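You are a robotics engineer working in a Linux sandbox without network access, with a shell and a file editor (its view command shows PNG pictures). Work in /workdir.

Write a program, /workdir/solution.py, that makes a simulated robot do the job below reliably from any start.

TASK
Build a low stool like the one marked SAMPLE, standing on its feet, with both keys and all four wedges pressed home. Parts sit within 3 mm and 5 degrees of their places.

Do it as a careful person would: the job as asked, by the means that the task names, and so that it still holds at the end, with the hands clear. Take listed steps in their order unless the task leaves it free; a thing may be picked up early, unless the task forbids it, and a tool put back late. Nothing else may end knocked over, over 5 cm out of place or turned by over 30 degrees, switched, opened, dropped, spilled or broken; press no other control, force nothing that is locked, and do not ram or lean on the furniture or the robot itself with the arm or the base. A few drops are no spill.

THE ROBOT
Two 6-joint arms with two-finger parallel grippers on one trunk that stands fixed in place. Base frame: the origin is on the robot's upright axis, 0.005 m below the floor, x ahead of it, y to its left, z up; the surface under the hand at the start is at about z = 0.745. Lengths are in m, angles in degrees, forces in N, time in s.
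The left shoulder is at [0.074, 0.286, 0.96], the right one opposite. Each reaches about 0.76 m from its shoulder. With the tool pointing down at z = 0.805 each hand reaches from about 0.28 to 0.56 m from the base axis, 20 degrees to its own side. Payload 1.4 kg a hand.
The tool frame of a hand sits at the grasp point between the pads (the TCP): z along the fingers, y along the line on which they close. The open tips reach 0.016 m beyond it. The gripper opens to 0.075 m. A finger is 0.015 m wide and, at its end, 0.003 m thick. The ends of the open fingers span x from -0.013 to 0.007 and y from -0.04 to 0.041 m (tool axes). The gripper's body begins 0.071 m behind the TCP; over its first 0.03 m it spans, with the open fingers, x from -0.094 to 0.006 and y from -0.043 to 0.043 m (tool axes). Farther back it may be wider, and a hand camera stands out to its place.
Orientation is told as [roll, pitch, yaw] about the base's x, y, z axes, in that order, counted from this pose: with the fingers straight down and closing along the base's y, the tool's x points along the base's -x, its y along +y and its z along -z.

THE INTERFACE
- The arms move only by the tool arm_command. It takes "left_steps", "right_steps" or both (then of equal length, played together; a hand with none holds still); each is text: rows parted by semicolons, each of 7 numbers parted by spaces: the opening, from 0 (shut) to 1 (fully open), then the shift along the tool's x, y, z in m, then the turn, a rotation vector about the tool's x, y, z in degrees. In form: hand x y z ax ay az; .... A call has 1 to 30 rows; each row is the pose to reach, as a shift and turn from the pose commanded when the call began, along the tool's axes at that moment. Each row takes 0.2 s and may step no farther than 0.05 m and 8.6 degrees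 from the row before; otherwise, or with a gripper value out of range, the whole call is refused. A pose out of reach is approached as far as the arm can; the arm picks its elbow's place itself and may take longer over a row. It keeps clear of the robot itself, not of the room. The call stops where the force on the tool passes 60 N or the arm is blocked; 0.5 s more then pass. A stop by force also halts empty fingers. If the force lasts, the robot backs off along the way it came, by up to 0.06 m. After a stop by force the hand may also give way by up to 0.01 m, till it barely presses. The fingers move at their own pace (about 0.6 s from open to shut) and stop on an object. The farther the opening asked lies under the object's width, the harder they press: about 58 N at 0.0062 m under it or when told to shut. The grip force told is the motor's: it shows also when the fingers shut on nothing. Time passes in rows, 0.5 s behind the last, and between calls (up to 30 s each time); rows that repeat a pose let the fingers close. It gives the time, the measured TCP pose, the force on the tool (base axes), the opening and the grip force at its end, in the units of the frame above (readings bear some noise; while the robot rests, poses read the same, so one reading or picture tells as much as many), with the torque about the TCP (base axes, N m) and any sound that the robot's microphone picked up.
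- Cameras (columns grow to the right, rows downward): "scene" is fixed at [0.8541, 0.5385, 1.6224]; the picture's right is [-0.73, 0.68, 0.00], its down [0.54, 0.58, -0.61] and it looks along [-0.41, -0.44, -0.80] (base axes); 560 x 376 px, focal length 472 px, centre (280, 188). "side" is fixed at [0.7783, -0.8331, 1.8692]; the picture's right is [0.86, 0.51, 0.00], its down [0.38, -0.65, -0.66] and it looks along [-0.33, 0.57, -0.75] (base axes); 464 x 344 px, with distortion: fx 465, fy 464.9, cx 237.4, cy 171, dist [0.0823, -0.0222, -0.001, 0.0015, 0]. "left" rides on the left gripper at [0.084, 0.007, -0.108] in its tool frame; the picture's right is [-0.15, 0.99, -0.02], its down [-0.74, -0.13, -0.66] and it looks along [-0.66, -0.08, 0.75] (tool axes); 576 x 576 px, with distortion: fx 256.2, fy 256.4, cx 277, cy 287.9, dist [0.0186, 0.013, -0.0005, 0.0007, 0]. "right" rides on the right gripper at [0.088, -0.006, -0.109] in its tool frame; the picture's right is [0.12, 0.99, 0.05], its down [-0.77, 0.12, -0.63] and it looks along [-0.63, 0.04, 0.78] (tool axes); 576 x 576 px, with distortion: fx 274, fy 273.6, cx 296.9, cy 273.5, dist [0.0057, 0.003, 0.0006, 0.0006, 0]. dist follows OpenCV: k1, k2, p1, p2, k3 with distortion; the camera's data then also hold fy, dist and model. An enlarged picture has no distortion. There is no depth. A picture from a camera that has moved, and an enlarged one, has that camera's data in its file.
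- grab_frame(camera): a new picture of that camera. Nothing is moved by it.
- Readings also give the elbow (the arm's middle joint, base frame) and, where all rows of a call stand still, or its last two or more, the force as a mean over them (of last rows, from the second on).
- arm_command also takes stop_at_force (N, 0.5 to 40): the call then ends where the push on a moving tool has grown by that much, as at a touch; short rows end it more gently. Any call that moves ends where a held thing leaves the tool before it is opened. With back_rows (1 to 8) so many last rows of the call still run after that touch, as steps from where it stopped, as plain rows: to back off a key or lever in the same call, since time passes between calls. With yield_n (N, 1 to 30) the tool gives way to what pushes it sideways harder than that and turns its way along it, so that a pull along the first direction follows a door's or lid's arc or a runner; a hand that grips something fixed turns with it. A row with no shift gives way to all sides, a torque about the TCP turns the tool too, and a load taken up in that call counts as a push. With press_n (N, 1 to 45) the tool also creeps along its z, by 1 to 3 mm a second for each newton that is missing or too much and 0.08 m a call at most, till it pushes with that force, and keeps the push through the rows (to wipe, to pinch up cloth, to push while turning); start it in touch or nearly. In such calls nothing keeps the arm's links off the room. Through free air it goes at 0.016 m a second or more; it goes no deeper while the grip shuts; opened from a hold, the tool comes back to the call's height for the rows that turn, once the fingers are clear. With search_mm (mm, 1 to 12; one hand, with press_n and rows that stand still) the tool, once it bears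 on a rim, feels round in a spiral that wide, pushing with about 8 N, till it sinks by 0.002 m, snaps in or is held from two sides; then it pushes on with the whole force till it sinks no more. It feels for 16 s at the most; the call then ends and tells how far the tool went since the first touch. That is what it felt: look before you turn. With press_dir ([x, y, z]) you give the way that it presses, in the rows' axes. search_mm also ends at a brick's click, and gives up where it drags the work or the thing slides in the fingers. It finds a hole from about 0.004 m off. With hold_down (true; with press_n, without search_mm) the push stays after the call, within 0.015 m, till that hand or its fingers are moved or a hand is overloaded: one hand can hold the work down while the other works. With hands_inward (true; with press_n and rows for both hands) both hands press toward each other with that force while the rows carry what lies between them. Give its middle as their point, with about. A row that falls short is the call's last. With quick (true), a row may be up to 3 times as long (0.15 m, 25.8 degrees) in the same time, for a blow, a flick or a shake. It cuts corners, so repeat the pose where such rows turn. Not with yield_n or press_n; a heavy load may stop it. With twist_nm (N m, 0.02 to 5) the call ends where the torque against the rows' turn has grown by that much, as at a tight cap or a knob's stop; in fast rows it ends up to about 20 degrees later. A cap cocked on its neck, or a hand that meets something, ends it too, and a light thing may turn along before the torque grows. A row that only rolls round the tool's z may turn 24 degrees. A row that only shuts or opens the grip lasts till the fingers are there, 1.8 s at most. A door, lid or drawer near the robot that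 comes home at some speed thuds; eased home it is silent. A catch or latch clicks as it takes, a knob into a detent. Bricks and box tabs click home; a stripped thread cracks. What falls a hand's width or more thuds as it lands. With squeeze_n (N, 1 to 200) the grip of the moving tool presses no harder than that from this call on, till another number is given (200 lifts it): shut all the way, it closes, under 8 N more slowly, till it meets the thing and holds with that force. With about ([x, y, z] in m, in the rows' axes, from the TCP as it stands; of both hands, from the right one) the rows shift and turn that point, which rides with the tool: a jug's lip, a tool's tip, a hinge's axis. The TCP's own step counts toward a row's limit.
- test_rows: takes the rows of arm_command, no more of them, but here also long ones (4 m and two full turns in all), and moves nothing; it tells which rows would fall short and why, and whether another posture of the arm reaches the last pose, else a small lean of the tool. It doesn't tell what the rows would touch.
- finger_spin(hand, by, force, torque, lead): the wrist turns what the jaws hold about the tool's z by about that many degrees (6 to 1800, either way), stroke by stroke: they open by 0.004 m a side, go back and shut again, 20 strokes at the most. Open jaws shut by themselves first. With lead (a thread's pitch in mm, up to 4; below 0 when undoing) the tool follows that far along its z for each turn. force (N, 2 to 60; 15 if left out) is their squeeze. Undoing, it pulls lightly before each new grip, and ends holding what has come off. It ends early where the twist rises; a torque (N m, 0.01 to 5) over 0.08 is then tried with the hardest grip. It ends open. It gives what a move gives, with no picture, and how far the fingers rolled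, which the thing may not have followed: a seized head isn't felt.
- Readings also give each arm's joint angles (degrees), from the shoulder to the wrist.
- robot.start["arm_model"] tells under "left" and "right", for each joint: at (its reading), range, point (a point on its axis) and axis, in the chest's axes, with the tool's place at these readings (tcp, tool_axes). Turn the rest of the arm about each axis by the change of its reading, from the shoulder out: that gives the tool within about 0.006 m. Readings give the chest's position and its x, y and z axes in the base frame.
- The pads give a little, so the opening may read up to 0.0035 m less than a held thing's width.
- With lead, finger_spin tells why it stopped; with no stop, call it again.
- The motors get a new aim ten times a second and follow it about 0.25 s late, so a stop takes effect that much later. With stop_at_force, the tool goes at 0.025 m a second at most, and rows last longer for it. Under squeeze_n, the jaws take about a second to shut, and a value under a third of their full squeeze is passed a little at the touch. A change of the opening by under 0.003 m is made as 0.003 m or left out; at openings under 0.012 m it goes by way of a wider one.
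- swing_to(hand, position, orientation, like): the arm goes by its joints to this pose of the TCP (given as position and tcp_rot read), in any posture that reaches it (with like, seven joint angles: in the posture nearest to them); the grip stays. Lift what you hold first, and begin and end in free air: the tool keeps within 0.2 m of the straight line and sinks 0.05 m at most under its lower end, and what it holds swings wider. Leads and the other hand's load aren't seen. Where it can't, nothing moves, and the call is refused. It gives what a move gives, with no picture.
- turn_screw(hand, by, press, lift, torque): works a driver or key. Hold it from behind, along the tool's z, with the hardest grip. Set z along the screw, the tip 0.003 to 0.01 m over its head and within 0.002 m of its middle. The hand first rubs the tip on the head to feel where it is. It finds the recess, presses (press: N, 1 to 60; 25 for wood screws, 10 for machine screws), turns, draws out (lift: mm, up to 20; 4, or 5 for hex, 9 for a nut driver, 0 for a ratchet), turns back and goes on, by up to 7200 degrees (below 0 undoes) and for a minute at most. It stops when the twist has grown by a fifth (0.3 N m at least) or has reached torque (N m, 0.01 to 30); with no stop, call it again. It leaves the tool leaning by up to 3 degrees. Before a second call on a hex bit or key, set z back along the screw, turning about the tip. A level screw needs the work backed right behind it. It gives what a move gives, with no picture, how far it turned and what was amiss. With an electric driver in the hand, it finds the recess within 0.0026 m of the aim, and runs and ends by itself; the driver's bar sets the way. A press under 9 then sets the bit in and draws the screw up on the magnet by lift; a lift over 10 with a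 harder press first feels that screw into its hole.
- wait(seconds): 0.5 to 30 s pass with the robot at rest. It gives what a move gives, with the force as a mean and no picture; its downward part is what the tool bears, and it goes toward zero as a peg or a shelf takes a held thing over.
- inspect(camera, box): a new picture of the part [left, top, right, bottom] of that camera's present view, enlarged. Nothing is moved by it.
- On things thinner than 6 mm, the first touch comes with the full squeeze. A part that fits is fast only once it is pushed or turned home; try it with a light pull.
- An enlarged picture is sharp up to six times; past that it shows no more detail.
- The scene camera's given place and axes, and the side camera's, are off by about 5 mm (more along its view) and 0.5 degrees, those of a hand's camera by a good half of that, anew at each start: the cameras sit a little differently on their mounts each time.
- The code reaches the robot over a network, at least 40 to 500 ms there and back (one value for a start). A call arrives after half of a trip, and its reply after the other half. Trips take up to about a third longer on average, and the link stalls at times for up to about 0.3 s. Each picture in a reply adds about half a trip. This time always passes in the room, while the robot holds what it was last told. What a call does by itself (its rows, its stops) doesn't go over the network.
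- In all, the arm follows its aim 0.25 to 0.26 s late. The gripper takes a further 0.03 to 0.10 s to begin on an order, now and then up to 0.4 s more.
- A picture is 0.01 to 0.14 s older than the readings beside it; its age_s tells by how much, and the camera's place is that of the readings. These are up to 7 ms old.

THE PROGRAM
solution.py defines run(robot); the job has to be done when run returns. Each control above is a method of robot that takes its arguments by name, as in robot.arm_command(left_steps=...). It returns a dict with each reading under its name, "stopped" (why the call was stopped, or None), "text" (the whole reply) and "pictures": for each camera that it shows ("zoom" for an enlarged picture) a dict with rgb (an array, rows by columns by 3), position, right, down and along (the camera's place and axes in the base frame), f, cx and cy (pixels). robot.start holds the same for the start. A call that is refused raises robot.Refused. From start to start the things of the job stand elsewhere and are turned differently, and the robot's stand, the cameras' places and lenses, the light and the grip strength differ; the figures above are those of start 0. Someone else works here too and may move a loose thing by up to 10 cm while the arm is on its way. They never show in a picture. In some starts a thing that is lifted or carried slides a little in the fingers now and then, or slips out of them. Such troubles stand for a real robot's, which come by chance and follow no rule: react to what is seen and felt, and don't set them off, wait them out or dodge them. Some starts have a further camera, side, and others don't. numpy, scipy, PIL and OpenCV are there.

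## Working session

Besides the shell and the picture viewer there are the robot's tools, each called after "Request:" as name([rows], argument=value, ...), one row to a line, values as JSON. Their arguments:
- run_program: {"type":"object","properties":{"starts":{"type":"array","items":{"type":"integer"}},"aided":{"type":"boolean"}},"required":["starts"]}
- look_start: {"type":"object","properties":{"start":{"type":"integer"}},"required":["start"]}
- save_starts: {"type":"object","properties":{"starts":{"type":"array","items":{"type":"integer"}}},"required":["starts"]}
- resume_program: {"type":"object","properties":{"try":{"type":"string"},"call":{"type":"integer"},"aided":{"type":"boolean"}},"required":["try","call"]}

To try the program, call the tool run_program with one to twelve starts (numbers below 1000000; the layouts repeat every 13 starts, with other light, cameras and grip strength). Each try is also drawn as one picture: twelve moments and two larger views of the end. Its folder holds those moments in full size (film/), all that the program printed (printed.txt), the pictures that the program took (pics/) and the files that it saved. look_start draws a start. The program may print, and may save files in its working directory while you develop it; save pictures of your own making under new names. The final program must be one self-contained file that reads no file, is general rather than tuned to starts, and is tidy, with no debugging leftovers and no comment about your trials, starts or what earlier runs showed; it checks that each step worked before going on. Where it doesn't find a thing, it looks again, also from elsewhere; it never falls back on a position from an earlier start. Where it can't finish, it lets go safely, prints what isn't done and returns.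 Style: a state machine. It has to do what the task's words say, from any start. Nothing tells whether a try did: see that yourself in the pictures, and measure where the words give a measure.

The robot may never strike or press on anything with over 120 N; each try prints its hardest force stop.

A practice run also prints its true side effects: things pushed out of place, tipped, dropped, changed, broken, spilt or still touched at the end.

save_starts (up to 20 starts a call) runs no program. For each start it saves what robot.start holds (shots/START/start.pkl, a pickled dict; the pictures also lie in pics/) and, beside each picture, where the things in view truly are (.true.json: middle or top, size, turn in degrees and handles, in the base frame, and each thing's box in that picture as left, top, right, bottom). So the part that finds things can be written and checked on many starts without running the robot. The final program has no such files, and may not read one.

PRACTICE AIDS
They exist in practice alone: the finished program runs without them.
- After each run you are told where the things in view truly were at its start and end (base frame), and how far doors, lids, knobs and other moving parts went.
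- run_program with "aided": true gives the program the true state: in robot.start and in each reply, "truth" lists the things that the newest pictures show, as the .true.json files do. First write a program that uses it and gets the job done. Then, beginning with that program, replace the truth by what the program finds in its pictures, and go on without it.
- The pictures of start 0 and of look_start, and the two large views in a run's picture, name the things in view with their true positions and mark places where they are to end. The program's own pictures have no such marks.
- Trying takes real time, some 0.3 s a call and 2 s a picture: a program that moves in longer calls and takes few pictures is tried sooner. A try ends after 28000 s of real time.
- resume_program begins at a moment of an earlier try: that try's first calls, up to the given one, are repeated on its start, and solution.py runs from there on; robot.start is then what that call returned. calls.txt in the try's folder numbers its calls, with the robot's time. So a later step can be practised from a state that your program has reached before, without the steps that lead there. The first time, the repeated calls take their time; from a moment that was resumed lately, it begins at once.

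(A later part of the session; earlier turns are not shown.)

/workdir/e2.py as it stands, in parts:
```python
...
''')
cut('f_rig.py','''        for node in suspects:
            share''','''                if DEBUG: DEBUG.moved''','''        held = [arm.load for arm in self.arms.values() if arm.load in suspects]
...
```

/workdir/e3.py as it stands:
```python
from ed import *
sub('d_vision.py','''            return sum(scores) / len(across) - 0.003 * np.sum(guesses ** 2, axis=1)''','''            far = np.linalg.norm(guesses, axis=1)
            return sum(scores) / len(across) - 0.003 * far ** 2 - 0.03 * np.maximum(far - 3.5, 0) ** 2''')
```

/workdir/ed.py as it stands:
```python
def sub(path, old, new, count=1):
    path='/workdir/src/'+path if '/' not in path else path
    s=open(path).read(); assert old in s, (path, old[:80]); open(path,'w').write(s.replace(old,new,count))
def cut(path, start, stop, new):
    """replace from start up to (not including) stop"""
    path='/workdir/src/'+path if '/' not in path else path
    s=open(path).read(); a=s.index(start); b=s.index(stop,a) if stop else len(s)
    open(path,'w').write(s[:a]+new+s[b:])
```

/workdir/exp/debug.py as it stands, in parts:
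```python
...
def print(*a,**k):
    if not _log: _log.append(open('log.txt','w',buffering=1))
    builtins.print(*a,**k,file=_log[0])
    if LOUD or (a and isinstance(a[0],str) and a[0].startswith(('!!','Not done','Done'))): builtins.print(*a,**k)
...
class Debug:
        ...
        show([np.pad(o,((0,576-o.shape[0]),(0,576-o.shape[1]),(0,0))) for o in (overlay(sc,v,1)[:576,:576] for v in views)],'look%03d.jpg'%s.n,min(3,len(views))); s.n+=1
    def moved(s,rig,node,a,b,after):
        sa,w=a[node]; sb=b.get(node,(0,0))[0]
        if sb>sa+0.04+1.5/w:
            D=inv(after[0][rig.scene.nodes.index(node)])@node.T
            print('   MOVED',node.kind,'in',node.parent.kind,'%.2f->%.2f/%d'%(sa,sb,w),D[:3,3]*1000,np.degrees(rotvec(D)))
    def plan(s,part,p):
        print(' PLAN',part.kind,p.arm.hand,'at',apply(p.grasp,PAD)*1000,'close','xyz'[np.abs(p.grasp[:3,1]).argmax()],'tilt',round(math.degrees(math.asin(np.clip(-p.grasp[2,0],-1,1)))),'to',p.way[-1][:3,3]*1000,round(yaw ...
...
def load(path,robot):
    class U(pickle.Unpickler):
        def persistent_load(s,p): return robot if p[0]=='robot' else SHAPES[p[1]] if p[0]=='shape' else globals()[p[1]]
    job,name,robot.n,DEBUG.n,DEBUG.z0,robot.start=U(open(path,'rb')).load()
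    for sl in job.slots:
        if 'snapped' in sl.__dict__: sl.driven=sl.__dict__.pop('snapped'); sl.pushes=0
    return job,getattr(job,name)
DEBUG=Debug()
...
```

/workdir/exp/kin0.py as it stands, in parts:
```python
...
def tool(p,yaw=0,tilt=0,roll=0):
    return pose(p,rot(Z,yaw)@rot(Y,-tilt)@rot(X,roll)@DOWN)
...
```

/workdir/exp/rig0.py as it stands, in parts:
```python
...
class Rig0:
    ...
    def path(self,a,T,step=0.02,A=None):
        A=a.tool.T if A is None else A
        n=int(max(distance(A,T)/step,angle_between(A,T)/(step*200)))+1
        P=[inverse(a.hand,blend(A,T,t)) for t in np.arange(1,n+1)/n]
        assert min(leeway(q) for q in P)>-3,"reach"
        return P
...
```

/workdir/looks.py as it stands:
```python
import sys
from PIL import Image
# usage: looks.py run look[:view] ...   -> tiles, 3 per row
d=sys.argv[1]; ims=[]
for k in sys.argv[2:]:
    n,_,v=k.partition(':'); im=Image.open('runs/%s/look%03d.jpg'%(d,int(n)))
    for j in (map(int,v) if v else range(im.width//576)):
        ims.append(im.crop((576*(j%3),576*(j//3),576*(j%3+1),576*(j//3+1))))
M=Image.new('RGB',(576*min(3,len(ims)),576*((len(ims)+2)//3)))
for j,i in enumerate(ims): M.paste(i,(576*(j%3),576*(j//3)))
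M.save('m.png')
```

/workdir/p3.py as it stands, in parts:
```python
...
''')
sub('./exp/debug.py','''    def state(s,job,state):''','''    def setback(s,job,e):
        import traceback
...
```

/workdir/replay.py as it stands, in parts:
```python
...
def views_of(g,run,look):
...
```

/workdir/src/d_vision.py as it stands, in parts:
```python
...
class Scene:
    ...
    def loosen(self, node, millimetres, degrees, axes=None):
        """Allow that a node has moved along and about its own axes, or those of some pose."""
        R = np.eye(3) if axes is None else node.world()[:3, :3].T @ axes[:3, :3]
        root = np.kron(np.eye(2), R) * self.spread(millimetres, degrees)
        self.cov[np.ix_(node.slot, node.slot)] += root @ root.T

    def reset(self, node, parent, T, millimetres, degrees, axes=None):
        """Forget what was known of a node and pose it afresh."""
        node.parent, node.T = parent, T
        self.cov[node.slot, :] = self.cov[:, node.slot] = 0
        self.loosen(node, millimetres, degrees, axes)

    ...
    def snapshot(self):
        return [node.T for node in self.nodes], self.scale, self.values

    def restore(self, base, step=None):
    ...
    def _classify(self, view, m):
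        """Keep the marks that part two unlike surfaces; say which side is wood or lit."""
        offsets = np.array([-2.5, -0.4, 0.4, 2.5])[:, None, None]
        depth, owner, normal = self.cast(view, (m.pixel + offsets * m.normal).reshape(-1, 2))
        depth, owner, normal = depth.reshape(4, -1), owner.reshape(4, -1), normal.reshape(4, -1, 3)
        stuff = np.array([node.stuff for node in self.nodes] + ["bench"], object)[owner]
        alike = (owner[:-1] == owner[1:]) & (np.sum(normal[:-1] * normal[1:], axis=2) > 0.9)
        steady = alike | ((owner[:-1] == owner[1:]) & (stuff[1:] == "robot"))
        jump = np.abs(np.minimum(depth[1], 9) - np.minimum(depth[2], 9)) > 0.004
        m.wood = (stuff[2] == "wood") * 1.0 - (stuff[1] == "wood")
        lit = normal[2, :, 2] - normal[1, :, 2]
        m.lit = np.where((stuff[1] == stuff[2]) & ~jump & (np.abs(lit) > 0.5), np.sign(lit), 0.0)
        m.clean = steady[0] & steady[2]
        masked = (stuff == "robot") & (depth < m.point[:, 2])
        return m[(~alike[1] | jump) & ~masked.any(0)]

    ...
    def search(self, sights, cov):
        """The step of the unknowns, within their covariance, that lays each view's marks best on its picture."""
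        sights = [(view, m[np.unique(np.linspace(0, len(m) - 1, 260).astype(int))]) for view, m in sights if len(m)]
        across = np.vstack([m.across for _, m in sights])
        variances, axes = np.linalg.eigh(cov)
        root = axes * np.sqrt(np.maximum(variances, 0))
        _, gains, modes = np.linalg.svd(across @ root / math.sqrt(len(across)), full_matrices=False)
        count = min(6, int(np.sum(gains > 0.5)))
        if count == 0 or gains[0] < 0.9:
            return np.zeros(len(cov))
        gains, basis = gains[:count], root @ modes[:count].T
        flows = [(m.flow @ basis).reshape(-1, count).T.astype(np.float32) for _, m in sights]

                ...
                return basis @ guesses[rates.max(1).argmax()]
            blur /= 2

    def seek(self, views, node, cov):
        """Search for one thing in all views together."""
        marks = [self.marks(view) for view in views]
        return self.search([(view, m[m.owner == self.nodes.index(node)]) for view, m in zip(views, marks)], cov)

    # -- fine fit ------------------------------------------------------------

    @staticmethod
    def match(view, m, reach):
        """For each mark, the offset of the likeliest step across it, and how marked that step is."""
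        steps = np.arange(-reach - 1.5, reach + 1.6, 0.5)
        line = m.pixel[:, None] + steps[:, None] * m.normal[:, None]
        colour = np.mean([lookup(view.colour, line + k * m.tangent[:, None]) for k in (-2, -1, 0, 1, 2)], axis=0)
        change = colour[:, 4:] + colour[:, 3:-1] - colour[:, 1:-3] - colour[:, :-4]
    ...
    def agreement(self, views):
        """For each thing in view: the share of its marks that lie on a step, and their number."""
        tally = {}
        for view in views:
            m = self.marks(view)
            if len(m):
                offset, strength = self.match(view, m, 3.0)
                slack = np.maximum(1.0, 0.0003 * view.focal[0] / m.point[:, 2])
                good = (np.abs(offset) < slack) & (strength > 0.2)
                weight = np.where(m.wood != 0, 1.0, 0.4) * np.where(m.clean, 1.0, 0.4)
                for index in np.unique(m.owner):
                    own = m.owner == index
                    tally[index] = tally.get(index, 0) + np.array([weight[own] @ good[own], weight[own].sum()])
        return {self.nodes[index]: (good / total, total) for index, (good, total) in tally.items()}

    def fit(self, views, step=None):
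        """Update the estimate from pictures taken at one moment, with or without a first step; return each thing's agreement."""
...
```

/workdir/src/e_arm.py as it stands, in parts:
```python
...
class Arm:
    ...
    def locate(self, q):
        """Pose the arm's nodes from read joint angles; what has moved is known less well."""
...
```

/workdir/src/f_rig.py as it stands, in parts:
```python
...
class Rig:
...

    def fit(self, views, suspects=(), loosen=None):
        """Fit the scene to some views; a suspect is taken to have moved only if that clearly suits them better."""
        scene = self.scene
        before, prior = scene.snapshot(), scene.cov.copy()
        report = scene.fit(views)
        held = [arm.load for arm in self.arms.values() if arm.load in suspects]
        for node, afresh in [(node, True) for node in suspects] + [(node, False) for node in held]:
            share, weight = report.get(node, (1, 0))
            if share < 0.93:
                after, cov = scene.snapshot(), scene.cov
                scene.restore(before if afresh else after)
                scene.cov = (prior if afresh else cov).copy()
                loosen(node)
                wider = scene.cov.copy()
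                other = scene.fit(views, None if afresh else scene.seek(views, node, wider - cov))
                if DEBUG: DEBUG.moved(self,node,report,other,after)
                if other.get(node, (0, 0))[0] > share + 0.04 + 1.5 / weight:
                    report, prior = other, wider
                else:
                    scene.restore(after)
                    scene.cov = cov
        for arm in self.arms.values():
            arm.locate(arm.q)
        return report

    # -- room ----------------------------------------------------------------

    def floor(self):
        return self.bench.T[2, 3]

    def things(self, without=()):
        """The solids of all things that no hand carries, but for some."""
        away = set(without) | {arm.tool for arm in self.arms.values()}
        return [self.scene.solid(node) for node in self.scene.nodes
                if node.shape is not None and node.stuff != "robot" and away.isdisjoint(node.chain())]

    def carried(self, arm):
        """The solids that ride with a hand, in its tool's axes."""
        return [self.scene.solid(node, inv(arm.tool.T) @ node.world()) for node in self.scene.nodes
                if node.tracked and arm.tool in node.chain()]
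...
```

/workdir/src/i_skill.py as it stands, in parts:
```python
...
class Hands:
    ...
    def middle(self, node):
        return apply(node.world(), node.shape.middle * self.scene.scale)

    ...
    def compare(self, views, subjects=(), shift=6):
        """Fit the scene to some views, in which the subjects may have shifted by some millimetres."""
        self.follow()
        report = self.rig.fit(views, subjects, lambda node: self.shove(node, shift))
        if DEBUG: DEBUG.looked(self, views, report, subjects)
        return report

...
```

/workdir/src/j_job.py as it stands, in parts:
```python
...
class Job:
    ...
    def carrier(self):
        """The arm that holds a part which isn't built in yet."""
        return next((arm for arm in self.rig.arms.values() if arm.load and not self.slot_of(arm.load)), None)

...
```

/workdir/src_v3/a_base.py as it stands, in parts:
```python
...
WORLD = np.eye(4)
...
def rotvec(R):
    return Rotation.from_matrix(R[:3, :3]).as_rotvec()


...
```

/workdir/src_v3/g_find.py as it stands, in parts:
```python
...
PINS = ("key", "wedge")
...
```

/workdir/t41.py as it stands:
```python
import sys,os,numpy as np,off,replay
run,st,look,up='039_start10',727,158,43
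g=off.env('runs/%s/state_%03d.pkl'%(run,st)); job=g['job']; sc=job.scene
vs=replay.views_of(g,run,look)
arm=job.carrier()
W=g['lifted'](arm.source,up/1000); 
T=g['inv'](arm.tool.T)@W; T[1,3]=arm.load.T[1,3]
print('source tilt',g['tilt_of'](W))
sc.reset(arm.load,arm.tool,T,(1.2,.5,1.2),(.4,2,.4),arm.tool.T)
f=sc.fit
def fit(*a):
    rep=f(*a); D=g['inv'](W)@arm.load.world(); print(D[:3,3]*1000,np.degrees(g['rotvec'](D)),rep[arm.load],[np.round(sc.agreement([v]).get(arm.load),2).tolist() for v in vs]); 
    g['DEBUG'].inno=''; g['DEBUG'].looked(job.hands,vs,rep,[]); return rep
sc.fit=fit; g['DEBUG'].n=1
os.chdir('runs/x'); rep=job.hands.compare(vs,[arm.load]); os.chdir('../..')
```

View /workdir/m.png

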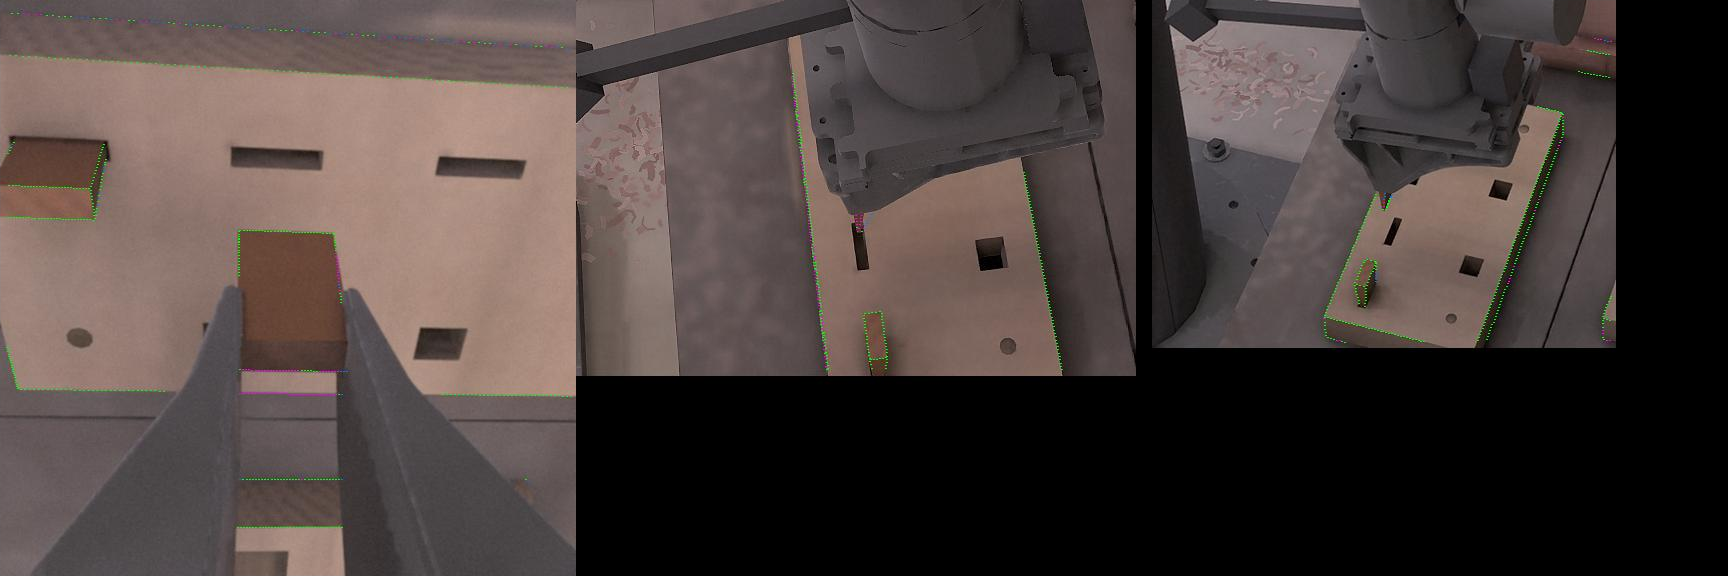

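```bash
cd /workdir && sed -i 's/^os.chdir(.runs\/x.); rep=.*/os.chdir("runs\/x"); b=sc.snapshot(); c=sc.cov.copy()\nfor order in ([0,1,2,3],[1,0,2,3],[2,3,1,0],None,"seek"):\n    sc.restore(b); sc.cov=c.copy(); print(order)\n    if order=="seek": sc.fit(vs,sc.seek(vs,arm.load,c))\n    elif order: sc.fit([vs[i] for i in order])\n    else: sc.fit(vs,np.zeros(len(c)))/' t41.py; python3 t41.py | grep -v look;  python3 looks.py x 4:123
```

```text
source tilt 0.07182517220321567
[0, 1, 2, 3]
[-0.5 -1.3  0.5] [-11.6  -0.1  -0. ] (np.float64(0.8290665616384404), np.float64(101.56)) [[1.0, 20.0], [0.9, 66.2], [0.06, 6.36], [0.44, 9.0]]
[1, 0, 2, 3]
[-0.4 -1.4  0.4] [-11.5  -0.1  -0. ] (np.float64(0.7879490150637313), np.float64(103.56)) [[1.0, 20.0], [0.82, 68.2], [0.22, 6.36], [0.44, 9.0]]
[2, 3, 1, 0]
[-0.4 -1.3  0.5] [-0.4 -0.  -0.1] (np.float64(0.7136963696369637), np.float64(96.96000000000001)) [[0.6, 18.4], [0.71, 66.2], [1.0, 6.0], [0.82, 6.36]]
None
[-0.4 -1.3  0.5] [-0.4 -0.  -0.1] (np.float64(0.7136963696369638), np.float64(96.96)) [[0.6, 18.4], [0.71, 66.2], [1.0, 6.0], [0.82, 6.36]]
seek
[-0.4 -0.9 -0.3] [-11.6  -0.    0.1] (np.float64(0.7271996785857775), np.float64(99.56)) [[0.95, 20.0], [0.79, 67.2], [0.06, 6.36], [0.0, 6.0]]
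```

View /workdir/m.png

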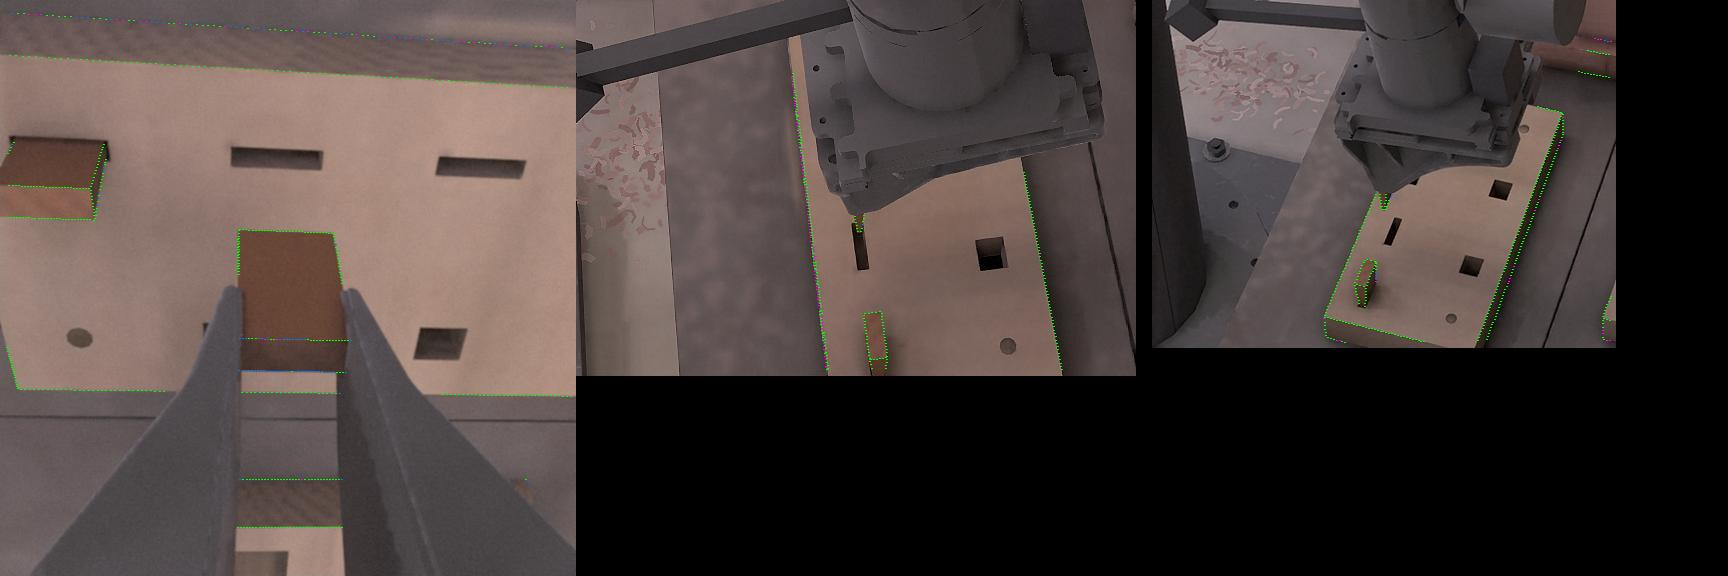

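```bash
cd /workdir && cat > t42.py <<'EOF'
"""replay all pin looks that end a state; error against truth with perturbed priors"""
import sys,os,re,glob,io,contextlib,numpy as np,off,replay
res={}
g=off.env(); g['print']=lambda *a,**k:None; g['Debug'].looked=lambda *a:None
class R: start={}; Refused=Exception
for run in sys.argv[1:]:
  for l in open('runs/%s/log.txt'%run):
    m=re.match(r'  look (\d+) \[(\d+)\] (\w+) (key|wedge) (\S+) e\[(.*?)\]',l)
    if not m or not os.path.exists('runs/%s/state_%03d.pkl'%(run,int(m[2]))): continue
    job,_=g['load']('runs/%s/state_%03d.pkl'%(run,int(m[2])),g['Spy'](R())); g['job']=job; sc=job.scene
    with contextlib.redirect_stdout(io.StringIO()): vs=replay.views_of(g,run,int(m[1]))
    arm=job.carrier(); pin=arm.load if arm else [s.part for s in job.slots if s.part and s.kind==m[4]][-1]
    e0=np.array(m[6].split(),float); truth=job.hands.middle(pin)-e0/1000
    b,c=sc.snapshot(),sc.cov.copy(); out=[]
    for seed in range(3):
        r=np.random.default_rng(seed+int(m[1])); sc.restore(b); sc.cov=c.copy()
        if arm:
            W=arm.source.copy(); W[:3,3]+=truth-g['apply'](W,pin.shape.middle*sc.scale)+np.clip(e0,-1,1)/1000+(0,0,0.005*(seed==2))
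            T=g['inv'](arm.tool.T)@W; T[1,3]=pin.T[1,3]; T[[0,2],3]+=r.normal(0,0.001,2)
            sc.reset(pin,arm.tool,T,(1.2,.5,1.2),(.4,2,.4),arm.tool.T)
        else: sc.reset(pin,pin.parent,pin.T@g['pose'](r.normal(0,(0.001,0.0004,0.0015))+(0,0,-0.003*(seed==2))),(1,.5,1.5),(1.5,2,1))
        rep=job.hands.compare(vs,[pin]); out.append((np.linalg.norm(job.hands.middle(pin)-truth)*1000,*rep.get(pin,(0,0))))
    res.setdefault((m[4],bool(arm)),[]).extend(out)
    if max(o[0] for o in out)>2.6: print(run,m[1],m[4],bool(arm),e0,np.round(out,2).tolist(),flush=True)
for k,v in res.items(): v=np.array(v); print(k,len(v),'err med %.2f p90 %.2f max %.1f share med %.2f p10 %.2f w %.0f'%(np.median(v[:,0]),np.percentile(v[:,0],90),v[:,0].max(),np.median(v[:,1]),np.percentile(v[:,1],10),np.median(v[:,2])))
EOF
(python3 t42.py 039_start{0,1,2,3,5,6} > a.txt &  python3 t42.py 039_start{7,9,10,11,12} > b.txt; wait); cat a.txt b.txt
cat > e4.py <<'EOF'
from ed import *
sub('d_vision.py','''        m.wood = (stuff[2] == "wood") * 1.0 - (stuff[1] == "wood")
        lit = normal[2, :, 2] - normal[1, :, 2]
        m.lit = np.where((stuff[1] == stuff[2]) & ~jump & (np.abs(lit) > 0.5), np.sign(lit), 0.0)
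''','''        dark = np.array([node.kind in PINS for node in self.nodes] + [False])[owner]
        pale = ~dark & ((stuff == "wood") | (stuff == "rack"))
        paler, lit = (dark[1] & pale[2]) * 1.0 - (dark[2] & pale[1]), normal[2, :, 2] - normal[1, :, 2]
        m.wood = np.where(paler == 0, (stuff[2] == "wood") * 1.0 - (stuff[1] == "wood"), 0.0)
        m.lit = np.sign(paler + np.where((stuff[1] == stuff[2]) & ~jump & (np.abs(lit) > 0.5), np.sign(lit), 0.0))
        m.bold = (m.wood != 0) | (paler != 0)
''')
sub('d_vision.py','''np.where(m.wood != 0, 1.0, 0.4) * np.where(m.clean''','''np.where(m.bold, 1.0, 0.4) * np.where(m.clean''')
EOF
python3 e4.py; grep -n 'PINS =' src/*.py; grep -n 'm\.wood\|\.lit' src/g_find.py;  (python3 t42.py 039_start{0,1,2,3,5,6} > a.txt &  python3 t42.py 039_start{7,9,10,11,12} > b.txt; wait); echo NEW; cat a.txt b.txt
```

```text
Still running in the background as job /tmp/bash_jobs.1000/4e7719980209 (pid 6000).
```

```bash
cat /tmp/bash_jobs.1000/4e7719980209/std{out,err}; cat /workdir/a.txt /workdir/b.txt; top -bn1 | head -12
```

```text
039_start0 79 key True [-2.3 -0.1  2.2] [[3.22, 0.9, 217.68], [3.22, 0.9, 218.92], [3.22, 0.9, 216.44]]
039_start0 84 key False [-1.6  0.4  2.3] [[2.84, 0.99, 116.84], [2.84, 1.0, 116.84], [2.84, 0.99, 116.84]]
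039_start0 92 key True [-1.9  0.7  3.1] [[3.71, 0.9, 193.6], [3.71, 0.9, 193.6], [3.73, 0.9, 193.6]]
039_start0 97 key False [-1.3  0.4  3. ] [[3.29, 0.93, 116.72], [3.32, 0.92, 117.84], [3.29, 0.93, 117.12]]
039_start0 126 wedge True [-1.4  0.6  2.8] [[3.16, 0.92, 101.28], [3.17, 0.92, 102.28], [3.21, 0.91, 101.88]]
039_start0 131 wedge False [-1.6 -0.4  2.7] [[3.11, 0.98, 44.64], [3.12, 0.97, 44.4], [3.11, 0.98, 44.88]]
039_start0 138 wedge True [-1.4 -0.2  2.5] [[2.91, 0.95, 148.64], [2.9, 0.94, 148.64], [2.92, 0.95, 148.04]]
039_start0 143 wedge False [-1.3 -0.2  2.8] [[3.06, 0.96, 76.32], [3.07, 0.96, 76.56], [3.04, 0.96, 76.56]]
039_start0 147 wedge True [-1.7  0.3  2.4] [[2.93, 0.9, 109.48], [2.94, 0.9, 108.48], [2.98, 0.9, 108.48]]
039_start0 152 wedge False [-1.4  0.3  2.8] [[3.15, 0.96, 70.56], [3.16, 0.96, 70.24], [3.1, 0.9, 70.64]]
039_start0 159 wedge True [-1.4  0.2  2.7] [[3.04, 0.84, 102.72], [3.02, 0.84, 103.12], [3.07, 0.85, 102.72]]
039_start0 164 wedge False [-1.9  0.3  2.8] [[3.39, 0.97, 70.24], [3.39, 0.97, 70.24], [3.39, 0.98, 71.08]]
039_start1 83 key True [-0.9 -0.4  3.4] [[3.54, 0.89, 167.4], [3.54, 0.89, 167.4], [3.58, 0.89, 167.4]]
039_start1 95 key True [-0.7  0.3  2.7] [[2.77, 0.96, 176.28], [2.75, 0.96, 175.84], [2.83, 0.96, 175.28]]
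039_start1 126 wedge True [-0.4  0.3  3.1] [[3.07, 0.83, 89.56], [3.12, 0.83, 90.76], [3.27, 0.84, 96.16]]
039_start1 135 wedge True [-1.1 -0.3  2.8] [[3.02, 0.94, 113.08], [3.05, 0.94, 113.08], [3.11, 0.94, 112.08]]
039_start1 153 wedge True [-1.   0.   3.1] [[3.2, 0.77, 98.04], [3.19, 0.78, 98.04], [3.84, 0.83, 88.04]]
039_start2 94 key False [-1.4  0.1  0.4] [[1.31, 1.0, 11.6], [3.12, 1.0, 11.6], [1.38, 1.0, 11.6]]
039_start2 108 key False [-1.4 -0.   0.3] [[3.16, 0.97, 11.6], [1.6, 0.97, 11.6], [1.49, 0.97, 11.6]]
039_start3 93 key True [-1.2  0.7  2.3] [[2.68, 0.9, 179.0], [2.63, 0.88, 179.04], [2.67, 0.92, 181.92]]
039_start3 143 wedge True [-0.4  0.2  2.2] [[2.22, 0.93, 98.16], [2.25, 0.93, 98.16], [4.01, 0.63, 95.88]]
039_start5 142 wedge True [ 2.8 -0.8  2.7] [[4.0, 0.56, 117.52], [3.93, 0.56, 118.52], [3.98, 0.55, 112.76]]
039_start6 75 key True [-2.2  0.9  1.5] [[2.81, 0.9, 302.2], [2.8, 0.9, 302.2], [2.8, 0.9, 299.24]]
039_start6 84 key False [-2.8  1.   1.6] [[3.57, 0.5, 102.52], [3.43, 0.53, 101.0], [3.6, 0.5, 102.52]]
039_start6 96 key True [-2.4 -0.   1.7] [[3.08, 0.9, 233.64], [3.08, 0.9, 233.64], [3.09, 0.91, 233.64]]
039_start6 136 wedge False [-2.5  1.   2.6] [[3.83, 0.97, 42.08], [3.8, 0.97, 42.08], [3.78, 0.97, 42.08]]
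039_start6 140 wedge True [-1.7  0.7  2.3] [[2.93, 0.91, 150.08], [2.93, 0.9, 150.08], [2.94, 0.91, 150.48]]
039_start6 145 wedge False [-1.9  0.4  2.4] [[3.04, 0.98, 43.12], [3.08, 0.98, 43.12], [3.04, 0.98, 43.12]]
039_start6 149 wedge True [-1.7  0.9  2.2] [[2.91, 0.82, 141.52], [2.9, 0.82, 141.52], [2.93, 0.83, 140.52]]
039_start6 154 wedge False [-1.5  0.9  2.5] [[3.03, 0.97, 44.56], [3.09, 0.97, 49.92], [3.05, 0.97, 49.68]]
039_start6 158 wedge True [-2.1  0.6  2.2] [[3.08, 0.87, 132.48], [3.08, 0.84, 132.48], [3.13, 0.88, 131.48]]
039_start6 165 wedge False [-2.4  0.4  2.5] [[3.46, 0.96, 41.44], [3.48, 0.98, 42.56], [3.48, 0.98, 42.32]]
('key', True) 33 err med 2.77 p90 3.57 max 3.7 share med 0.90 p10 0.89 w 186
('key', False) 63 err med 2.02 p90 3.16 max 3.6 share med 0.99 p10 0.92 w 68
('wedge', True) 60 err med 2.91 p90 3.22 max 4.0 share med 0.92 p10 0.79 w 113
('wedge', False) 60 err med 2.23 p90 3.40 max 3.8 share med 0.97 p10 0.91 w 50
039_start7 83 key True [ 0.8 -0.   0.8] [[19.43, 0.86, 159.08], [19.43, 0.86, 158.92], [8.71, 0.84, 188.72]]
039_start7 103 key False [-0.1 -0.3  1.2] [[2.63, 1.0, 13.8], [1.65, 1.0, 13.4], [1.8, 1.0, 13.16]]
039_start7 107 key False [-0.1 -0.4  1.1] [[1.93, 1.0, 13.8], [2.6, 1.0, 16.4], [0.92, 1.0, 16.6]]
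039_start9 82 key True [-1.  6.  3.] [[3.62, 0.72, 59.16], [5.92, 0.72, 66.6], [5.94, 0.75, 63.36]]
039_start9 85 key True [-1.   6.7  2.9] [[1.47, 0.79, 72.2], [3.75, 0.64, 77.56], [6.03, 0.56, 101.0]]
039_start9 86 key True [0.  2.4 1.4] [[1.24, 0.77, 68.04], [1.02, 0.87, 79.2], [5.82, 0.59, 75.76]]
039_start10 77 key True [-0.1  1.2  0.3] [[1.22, 0.98, 143.16], [1.23, 0.98, 143.16], [5.52, 0.82, 127.24]]
039_start10 106 key True [ 0.1 -0.1  1. ] [[1.04, 0.83, 100.6], [1.23, 0.85, 108.04], [3.4, 0.82, 108.28]]
039_start10 158 wedge True [3.2 1.3 0.5] [[3.25, 0.82, 98.72], [4.02, 0.73, 101.56], [3.32, 0.86, 98.72]]
039_start11 165 wedge True [-0.7  0.8  0.8] [[3.66, 0.34, 106.4], [2.8, 0.39, 102.72], [6.74, 0.34, 106.88]]
039_start12 74 key True [-0.5  0.1  1.3] [[1.36, 0.99, 169.8], [1.36, 0.99, 169.8], [6.2, 0.8, 155.56]]
('key', True) 33 err med 1.55 p90 6.17 max 19.4 share med 0.85 p10 0.72 w 143
('key', False) 84 err med 1.22 p90 1.91 max 2.6 share med 0.96 p10 0.86 w 17
('wedge', True) 39 err med 1.41 p90 3.26 max 6.7 share med 0.88 p10 0.72 w 103
('wedge', False) 36 err med 1.26 p90 1.57 max 1.9 share med 0.98 p10 0.95 w 57
src/g_find.py:12:PINS = ("key", "wedge")
039_start0 79 key True [-2.3 -0.1  2.2] [[3.22, 0.9, 217.68], [3.22, 0.9, 217.68], [3.23, 0.9, 216.44]]
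039_start0 84 key False [-1.6  0.4  2.3] [[2.83, 0.98, 167.84], [2.84, 0.98, 167.24], [2.84, 0.98, 167.84]]
039_start0 92 key True [-1.9  0.7  3.1] [[3.71, 0.9, 193.6], [3.72, 0.9, 193.6], [3.74, 0.9, 193.6]]
039_start0 97 key False [-1.3  0.4  3. ] [[3.27, 0.93, 194.96], [3.3, 0.94, 197.32], [3.27, 0.93, 194.8]]
039_start0 126 wedge True [-1.4  0.6  2.8] [[3.16, 0.95, 101.28], [3.17, 0.94, 102.28], [3.22, 0.94, 101.88]]
039_start0 131 wedge False [-1.6 -0.4  2.7] [[3.11, 0.95, 83.88], [3.12, 0.96, 82.68], [3.11, 0.96, 84.48]]
039_start0 138 wedge True [-1.4 -0.2  2.5] [[2.9, 0.93, 148.64], [2.89, 0.93, 148.64], [2.92, 0.93, 148.04]]
039_start0 143 wedge False [-1.3 -0.2  2.8] [[3.06, 0.98, 158.28], [3.07, 0.98, 158.88], [3.05, 0.98, 158.88]]
039_start0 147 wedge True [-1.7  0.3  2.4] [[2.93, 0.94, 109.48], [2.95, 0.95, 108.48], [2.99, 0.95, 108.48]]
039_start0 152 wedge False [-1.4  0.3  2.8] [[3.15, 0.91, 118.6], [3.16, 0.91, 117.16], [3.11, 0.81, 116.72]]
039_start0 159 wedge True [-1.4  0.2  2.7] [[3.04, 0.9, 102.72], [3.02, 0.91, 103.12], [3.07, 0.9, 102.72]]
039_start0 164 wedge False [-1.9  0.3  2.8] [[3.39, 0.96, 117.64], [3.39, 0.97, 117.64], [3.39, 0.96, 118.48]]
039_start1 83 key True [-0.9 -0.4  3.4] [[3.54, 0.9, 167.4], [3.54, 0.9, 167.4], [3.63, 0.9, 167.4]]
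039_start1 95 key True [-0.7  0.3  2.7] [[2.77, 0.96, 176.28], [2.75, 0.96, 175.24], [2.83, 0.96, 175.28]]
039_start1 126 wedge True [-0.4  0.3  3.1] [[2.7, 0.94, 93.76], [3.14, 0.84, 94.76], [3.26, 0.83, 92.76]]
039_start1 135 wedge True [-1.1 -0.3  2.8] [[3.0, 0.95, 113.08], [3.03, 0.95, 113.08], [3.1, 0.95, 112.68]]
039_start1 153 wedge True [-1.   0.   3.1] [[3.16, 0.96, 97.44], [3.18, 0.96, 97.44], [3.44, 0.96, 96.04]]
039_start7 88 key False [-0.7 -0.4  1.1] [[1.41, 0.97, 126.56], [2.87, 0.39, 114.76], [1.44, 0.98, 125.12]]
039_start7 103 key False [-0.1 -0.3  1.2] [[2.65, 0.93, 28.4], [1.63, 0.95, 19.4], [1.79, 0.95, 18.8]]
039_start7 107 key False [-0.1 -0.4  1.1] [[1.93, 1.0, 19.8], [2.6, 1.0, 25.4], [0.92, 1.0, 27.4]]
039_start9 82 key True [-1.  6.  3.] [[3.15, 0.72, 91.28], [7.2, 0.78, 95.8], [5.92, 0.77, 86.64]]
039_start9 85 key True [-1.   6.7  2.9] [[1.63, 0.59, 105.36], [3.74, 0.61, 104.2], [6.02, 0.59, 145.16]]
039_start9 86 key True [0.  2.4 1.4] [[1.27, 0.87, 108.88], [1.26, 0.89, 109.24], [7.75, 0.56, 140.68]]
039_start9 136 wedge True [ 0.3  1.  -1. ] [[1.44, 0.95, 92.16], [1.45, 0.95, 92.16], [3.34, 0.69, 91.0]]
039_start9 145 wedge True [-0.5  0.5 -0.7] [[0.94, 0.94, 114.56], [0.94, 0.94, 114.56], [3.93, 0.69, 117.16]]
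039_start10 106 key True [ 0.1 -0.1  1. ] [[1.06, 0.84, 102.44], [1.32, 0.85, 110.2], [3.5, 0.82, 108.28]]
top - 11:38:48 up  4:33,  0 users,  load average: 4.33, 4.24, 3.23
Tasks: 85 total, 3 running, 82 sleep, 0 d-sleep, 0 stopped, 0 zombie
%Cpu(s):100.0 us,  0.0 sy,  0.0 ni,  0.0 id,  0.0 wa,  0.0 hi,  0.0 si,  0.0 st 
MiB Mem :   3984.7 total,   2733.5 free,    728.0 used,    767.0 buff/cache     
MiB Swap:      0.0 total,      0.0 free,      0.0 used.   3256.7 avail Mem 

  PID USER      PR  NI    VIRT    RES    SHR S  %CPU  %MEM     TIME+ COMMAND
 6122 agent     20   0  686024 264928  51488 R 112.1   6.5   5:07.19 python3.13
 6123 agent     20   0  646624 224384  51440 R  87.7   5.5   5:06.00 python3.13
    1 root      10 -10   66852  14488  10140 S   0.0   0.4   1:03.34 process_a+
    2 root      20   0       0      0      0 S   0.0   0.0   0:00.00 kthreadd
    3 root      20   0       0      0      0 S   0.0   0.0   0:00.00 pool_work+
```

```bash
cd /workdir; while [ ! -f /tmp/bash_jobs.1000/4e7719980209/rc ]; do sleep 5; done; python3 - <<'EOF'
import re
for l in open('a.txt').readlines()+open('b.txt').readlines():
    if l.startswith('('): print(l.strip()); continue
    v=eval(l[l.index('[['):]); e=[x[0] for x in v]
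    if max(e)-min(e)>0.5 or min(x[1] for x in v)<0.8: print(l.strip())
EOF
```

```text
039_start1 126 wedge True [-0.4  0.3  3.1] [[2.7, 0.94, 93.76], [3.14, 0.84, 94.76], [3.26, 0.83, 92.76]]
039_start2 94 key False [-1.4  0.1  0.4] [[1.31, 1.0, 17.6], [3.12, 1.0, 17.6], [1.38, 1.0, 17.6]]
039_start2 108 key False [-1.4 -0.   0.3] [[3.16, 0.94, 17.6], [1.6, 0.94, 17.6], [1.49, 0.94, 17.6]]
039_start6 84 key False [-2.8  1.   1.6] [[3.62, 0.5, 127.72], [3.44, 0.5, 124.52], [3.6, 0.48, 127.72]]
('key', True) 33 err med 2.77 p90 3.61 max 3.7 share med 0.95 p10 0.90 w 186
('key', False) 63 err med 2.02 p90 3.16 max 3.6 share med 0.98 p10 0.92 w 95
('wedge', True) 60 err med 2.58 p90 3.16 max 3.4 share med 0.95 p10 0.90 w 112
('wedge', False) 60 err med 2.22 p90 3.40 max 3.8 share med 0.95 p10 0.91 w 106
039_start7 88 key False [-0.7 -0.4  1.1] [[1.41, 0.97, 126.56], [2.87, 0.39, 114.76], [1.44, 0.98, 125.12]]
039_start7 103 key False [-0.1 -0.3  1.2] [[2.65, 0.93, 28.4], [1.63, 0.95, 19.4], [1.79, 0.95, 18.8]]
039_start7 107 key False [-0.1 -0.4  1.1] [[1.93, 1.0, 19.8], [2.6, 1.0, 25.4], [0.92, 1.0, 27.4]]
039_start9 82 key True [-1.  6.  3.] [[3.15, 0.72, 91.28], [7.2, 0.78, 95.8], [5.92, 0.77, 86.64]]
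039_start9 85 key True [-1.   6.7  2.9] [[1.63, 0.59, 105.36], [3.74, 0.61, 104.2], [6.02, 0.59, 145.16]]
039_start9 86 key True [0.  2.4 1.4] [[1.27, 0.87, 108.88], [1.26, 0.89, 109.24], [7.75, 0.56, 140.68]]
039_start9 136 wedge True [ 0.3  1.  -1. ] [[1.44, 0.95, 92.16], [1.45, 0.95, 92.16], [3.34, 0.69, 91.0]]
039_start9 145 wedge True [-0.5  0.5 -0.7] [[0.94, 0.94, 114.56], [0.94, 0.94, 114.56], [3.93, 0.69, 117.16]]
039_start10 106 key True [ 0.1 -0.1  1. ] [[1.06, 0.84, 102.44], [1.32, 0.85, 110.2], [3.5, 0.82, 108.28]]
039_start10 149 wedge True [0.3 1.4 0.5] [[1.62, 0.83, 138.12], [1.89, 0.74, 137.72], [3.03, 0.79, 129.96]]
039_start10 158 wedge True [3.2 1.3 0.5] [[1.08, 0.94, 96.96], [3.08, 0.84, 96.12], [4.08, 0.86, 99.56]]
039_start10 172 wedge True [ 0.6  0.9 -0.2] [[1.07, 0.92, 101.96], [1.07, 0.92, 101.96], [2.62, 0.73, 98.16]]
039_start11 165 wedge True [-0.7  0.8  0.8] [[3.66, 0.32, 198.4], [2.79, 0.4, 189.68], [6.74, 0.43, 184.76]]
('key', True) 33 err med 1.42 p90 5.48 max 7.7 share med 0.91 p10 0.63 w 168
('key', False) 84 err med 1.22 p90 1.98 max 2.9 share med 0.95 p10 0.83 w 26
('wedge', True) 39 err med 1.15 p90 3.41 max 6.7 share med 0.94 p10 0.69 w 108
('wedge', False) 36 err med 1.26 p90 1.57 max 1.9 share med 0.97 p10 0.94 w 108
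```

```bash
cd /workdir && cat > e5.py <<'EOF'
from ed import *
cut('f_rig.py','''    def fit(self, views, suspects''','''    # -- room ---''','''    def fit(self, views, suspects=(), loosen=None):
        """Fit the scene to some views; a suspect is taken to have moved only if that clearly suits them better."""
        scene = self.scene
        before, prior = scene.snapshot(), scene.cov.copy()
        held = {arm.load: arm.load.T for arm in self.arms.values() if arm.load in suspects}

        def shoved(node):
            scene.restore(before)
            scene.cov = prior.copy()
            loosen(node)

        def slid_down(node):
            scene.reset(node, node.parent, held[node], (1, 0.4, 1), (0.3, 1.2, 0.3), node.parent.T)
            scene.loosen(node, (0, 0, 4), 0, WORLD)
            return scene.seek(views, node)

        def swivelled(node):
            loosen(node)
            return scene.seek(views, node)

        report = scene.fit(views)
        for node, suppose in [*itertools.product(suspects, [shoved]), *itertools.product(held, [slid_down, swivelled])]:
            share, weight = report.get(node, (1, 0))
            if share < 0.93:
                after, cov = scene.snapshot(), scene.cov.copy()
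                step = suppose(node)
                wider = scene.cov.copy()
                other = scene.fit(views, step)
                if DEBUG: DEBUG.moved(self,node,report,other,after,suppose.__name__)
                if other.get(node, (0, 0))[0] > share + 0.04 + 1.5 / weight:
                    report, prior = other, wider
                else:
                    scene.restore(after)
                    scene.cov = cov
        for arm in self.arms.values():
            arm.locate(arm.q)
        return report

''')
cut('d_vision.py','''    def seek(self''','''    # -- fine fit ---''','''    def seek(self, views, node):
        """Search for one thing in all views together, everything else staying where it is."""
        marks, own = [self.marks(view) for view in views], np.isin(np.arange(len(self.cov)), node.slot)
        sights = [(view, m[m.owner == self.nodes.index(node)]) for view, m in zip(views, marks)]
        return self.search(sights, self.cov * np.outer(own, own))

''')
sub('d_vision.py','''        across = np.vstack([m.across for _, m in sights])
''','''        if not sights:
            return np.zeros(len(cov))
        across = np.vstack([m.across for _, m in sights])
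''')
sub('./exp/debug.py','def moved(s,rig,node,a,b,after):','def moved(s,rig,node,a,b,after,how):')
sub('./exp/debug.py',"np.degrees(rotvec(D)))\n    def plan","np.degrees(rotvec(D)),how)\n    def plan")
sub('./t42.py',"    if not m or","    if not m or (ONLY and int(m[1]) not in ONLY) or")
sub('./t42.py',"for run in sys.argv[1:]:\n","for run in sys.argv[1:]:\n  run,*ONLY=run.split(','); ONLY=list(map(int,ONLY))\n")
sub('./t42.py',"if max(o[0] for o in out)>2.6:","if ONLY or np.ptp([o[0] for o in out])>0.5 or min(o[1] for o in out)<0.8:")
EOF
python3 e5.py; grep -n 'WORLD =' src/*.py; (python3 t42.py 039_start9,77,136,145 039_start1,126 039_start5,142 039_start7,83 > a.txt &  python3 t42.py 039_start10,106,149,158,172 039_start11,150 > b.txt; wait); cat a.txt b.txt
```

```text
src/a_base.py:33:WORLD = np.eye(4)
039_start9 77 key True [-0.9  1.2  9.2] [[1.43, 0.94, 217.68], [1.42, 0.94, 217.68], [1.42, 0.94, 217.68]]
039_start9 136 wedge True [ 0.3  1.  -1. ] [[1.44, 0.95, 92.16], [1.45, 0.95, 92.16], [1.46, 0.95, 91.56]]
039_start9 145 wedge True [-0.5  0.5 -0.7] [[0.94, 0.94, 114.56], [0.94, 0.94, 114.56], [0.95, 0.95, 114.56]]
039_start1 126 wedge True [-0.4  0.3  3.1] [[2.7, 0.94, 93.76], [3.14, 0.84, 94.76], [3.26, 0.83, 92.76]]
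039_start5 142 wedge True [ 2.8 -0.8  2.7] [[1.54, 0.95, 111.4], [1.48, 0.95, 111.4], [1.6, 0.95, 111.4]]
039_start7 83 key True [ 0.8 -0.   0.8] [[0.82, 0.9, 173.64], [0.8, 0.91, 183.72], [1.0, 0.92, 185.88]]
('key', True) 6 err med 1.21 p90 1.42 max 1.4 share med 0.93 p10 0.91 w 202
('wedge', True) 12 err med 1.47 p90 3.09 max 3.3 share med 0.95 p10 0.85 w 103
039_start10 106 key True [ 0.1 -0.1  1. ] [[1.06, 0.84, 102.44], [1.32, 0.85, 110.2], [3.5, 0.82, 108.28]]
039_start10 149 wedge True [0.3 1.4 0.5] [[1.62, 0.83, 138.12], [1.85, 0.74, 136.12], [1.72, 0.76, 139.12]]
039_start10 158 wedge True [3.2 1.3 0.5] [[1.08, 0.94, 96.96], [1.08, 0.94, 96.96], [4.08, 0.86, 99.56]]
039_start10 172 wedge True [ 0.6  0.9 -0.2] [[1.07, 0.92, 101.96], [1.07, 0.92, 101.96], [1.07, 0.92, 101.96]]
039_start11 150 wedge True [1.5 0.3 2.4] [[1.01, 0.96, 109.12], [1.02, 0.96, 109.12], [1.08, 0.96, 110.12]]
('key', True) 3 err med 1.32 p90 3.06 max 3.5 share med 0.84 p10 0.82 w 108
('wedge', True) 12 err med 1.08 p90 1.83 max 4.1 share med 0.92 p10 0.77 w 106
```

```bash
cd /workdir && grep -n -B3 -A3 '!!' runs/042_start7/log.txt | cut -c1-220 | head -40; cat src/c_parts.py | sed -n 55,101p; sed -n 95,139p src/e_arm.py
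```

```text
83-      sink left -0.0 force [-5.  -1.   5.6] side [-1.1  2.9]
84-  look 113 [487] RLRs key 0.33/35 e[-0.4 -0.2  0.1] z62.0 t3  l:chi0/0.2mm r:chi3/1.1mm   low: 
85-Setback in drive_key: the key isn't where it should be
86:!! [487] the key isn't where it should be ['drive_key', 'ease_off', 'examine'] []
87-STATE recover call 487 real 638 cpu 26 scale 0.992 floor 746.7
88:!! lost key [491]
89-STATE next_step call 491 real 642 cpu 26 scale 0.992 floor 746.7
90-  look 114 [493] cs     low: 
91-STATE search call 493 real 643 cpu 26 scale 0.992 floor 746.7
--
99-  look 118 [516] RLRcs   l:chi0/0.0mm r:chi1/0.4mm   low: 
100-    trial False 0.86 [ 492.8 -191.5   61.7] [-4.7 -0.6 99.9]
101-  look 119 [516] RLRcs key 0.97/54 e[-0.3 -0.3  0.7] z62.0 t3  l:chi0/0.0mm r:chi0/0.0mm   low: 
102:!! found key moved 1 turned 1 up [-4.7 -0.6 99.9] low 62 [516]
103-STATE next_step call 516 real 666 cpu 33 scale 0.992 floor 746.8
104-  look 120 [518] cs     low: wedge:0.42/5
105-STATE drive_key call 518 real 668 cpu 33 scale 0.992 floor 746.8
--
120-STATE next_step call 544 real 709 cpu 35 scale 0.992 floor 746.9
121-  look 124 [546] cs     low: 
122-STATE fetch_part call 546 real 711 cpu 36 scale 0.992 floor 746.8
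123:!! keys [np.float64(-0.3), np.float64(-0.4)]


def half_turn(kind, scale, axis):
    """Half a turn of a part about its middle."""
    middle = SHAPES[kind].middle * scale
    return pose(middle, rot(axis, 180)) @ pose(-middle)


def plainest(kind, scale, T):
    """Of the poses in which a part looks the same, the one nearest to a listed rest."""
    twins = [T] + [T @ half_turn(kind, scale, axis) for axis in ((X, Y, Z) if kind in ("board", "stretcher") else (Z,))]
    return max(twins, key=lambda twin: max(R[2] @ twin[2, :3] for R in RESTS[kind]))


def drum(x, radius, z0, z1):
    ring = np.radians(np.arange(22.5, 360, 45))
    return np.array([(x + radius * math.cos(a), radius * math.sin(a), z) for a in ring for z in (z0, z1)])


def finger_shape(side):
    """One finger in tool axes, with its pad at y = 0."""
    levels = [(-4, 0, 2.2, 16), (-25, 0, 6.5, -9), (-44, 0.7, 14, -27), (-64, 1.3, 19.5, -40),
              (-95, 2, 25, -52), (-95, 2, 25, -70)]
    rings = [(back, 7, side * inner, side * outer, z) for back, inner, outer, z in levels]
    return Shape([loft(a, b) for a, b in zip(rings, rings[1:])], 0.005, creases=False)


def palm_shape(mount):
    """The gripper's body with its camera on a stalk, in tool axes."""
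    lens = apply(pose(mount[:3, 3] * 1000, mount[:3, :3]), box(-11, 11, -11, 11, -21, 4))
    _, y, z = lens.mean(0)
    stalk = box(-16, lens[:, 0].mean() - 8, min(y, 0) - 5, max(y, 0) + 5, z - 7, z + 3)
    return Shape([box(-95, 7, -43, 43, -88, -61), box(-94, -70, -18, 18, -107, -88), drum(-44, 32, -198, -88),
                  lens, stalk], 0.01, creases=False)


def link_shapes():
    """Upper arm, forearm and wrist, each in the frame of the joint that drives it."""
    return [Shape(pieces, 0.02, creases=False) for pieces in (
        [box(-40, 40, -45, 45, -40, 300)],
        [box(-92, 36, -42, 42, -38, 70), box(-92, -28, -36, 36, 70, 278)],
        [box(-34, 34, -36, 36, -32, 45), box(-98, -30, -32, 32, 20, 110)])]


def trunk_shape():
    return Shape([box(-110, 160, -450, 450, 815, 900), box(-80, 80, -80, 80, 0, 815), box(-90, 20, -50, 50, 900, 1500)]
                 + mirrored([box(10, 110, 250, 350, 900, 1000)], Y), 0.03, creases=False)
def tool_pose(p, yaw=0.0, tilt=0.0, roll=0.0):
    """Fingers down, turned by yaw, then leaning forward by tilt and sideways by roll."""
    return pose(p, rot(Z, yaw) @ rot(Y, -tilt) @ rot(X, roll) @ DOWN)


class Arm:
    """One arm: where it truly is, learnt from its camera, and commands that allow for its friction."""

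    def __init__(self, robot, scene, hand):
        self.scene, self.hand, self.side = scene, hand, 1 if hand == "left" else -1
        self.shoulder = JOINT_PLACES[0] * (1, -self.side, 1)
        self.errors = scene.reserve(np.radians([0.5, 0.35, 0.4, 2.5, 1.7, 2.5]))
        self.wander = scene.reserve(np.radians(WANDER[0]))
        self.skew = scene.reserve(scene.spread((2, 2, 1.5), (0.15, 0.35, 0.15)))
        scene.values[[self.skew[4], self.errors[1]]] = np.radians([-0.9, 0.35])
        # The joints may be off by degrees, yet in mid-reach the fingertips are off by millimetres only.
        usual = tool_pose((0.42, 0.3 * self.side, 0.85))
        scene.tie(self.skew[:3], self.errors, -jacobian(hand, joint_frames(hand, inverse(hand, usual)), usual[:3, 3])[:3])
        self.tool = scene.add(Node(hand + " tool", None, np.eye(4)))
        self.tool.slot = np.r_[self.errors, self.wander, self.skew]
        self.mount = inv(self.read_pose(robot.start)) @ camera_pose(robot.start["pictures"][hand])
        self.camera = scene.add(Node(hand, self.tool, self.mount), 3.0, 0.35)
        self.palm = scene.add(Node(hand + " palm", self.tool, np.eye(4), palm_shape(self.mount), "robot"))
        self.fingers = [scene.add(Node(hand + " finger", self.tool, np.eye(4), finger_shape(side), "robot"))
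                        for side in (1, -1)]
        self.links = [scene.add(Node(hand + " link", None, np.eye(4), shape, "robot")) for shape in link_shapes()]
        self.q = np.delete(np.array(robot.start[hand + "_joint angles"], float), 2)
        self.lean, self.lead = np.zeros(6), np.zeros(6)
        self.aim = self.q.copy()
        self.grip, self.width, self.force = 1.0, FULL_OPENING, np.zeros(3)
        self.load, self.gripped, self.fumbles = None, 0.0, 0
        self.source = self.way_out = None
        self.sense(robot.start)

    def read_pose(self, reply):
        turn = Rotation.from_euler("xyz", reply[self.hand + "_tcp_rot"], degrees=True).as_matrix()
        return pose(reply[self.hand + "_position"], turn @ DOWN)

    def sense(self, reply):
        self.width = reply[self.hand + "_width"]
        self.force = np.array(reply.get(self.hand + "_mean force", reply[self.hand + "_ft_force"]), float)
        q = inverse(self.hand, self.read_pose(reply))
        listed = np.delete(np.array(reply[self.hand + "_joint angles"], float), 2)
        self.locate(q if np.abs(q - listed).max() < 0.5 else listed)
```

```bash
cd /workdir && python3 looks.py 042_start7 113:012
```

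```text
(no output)
```

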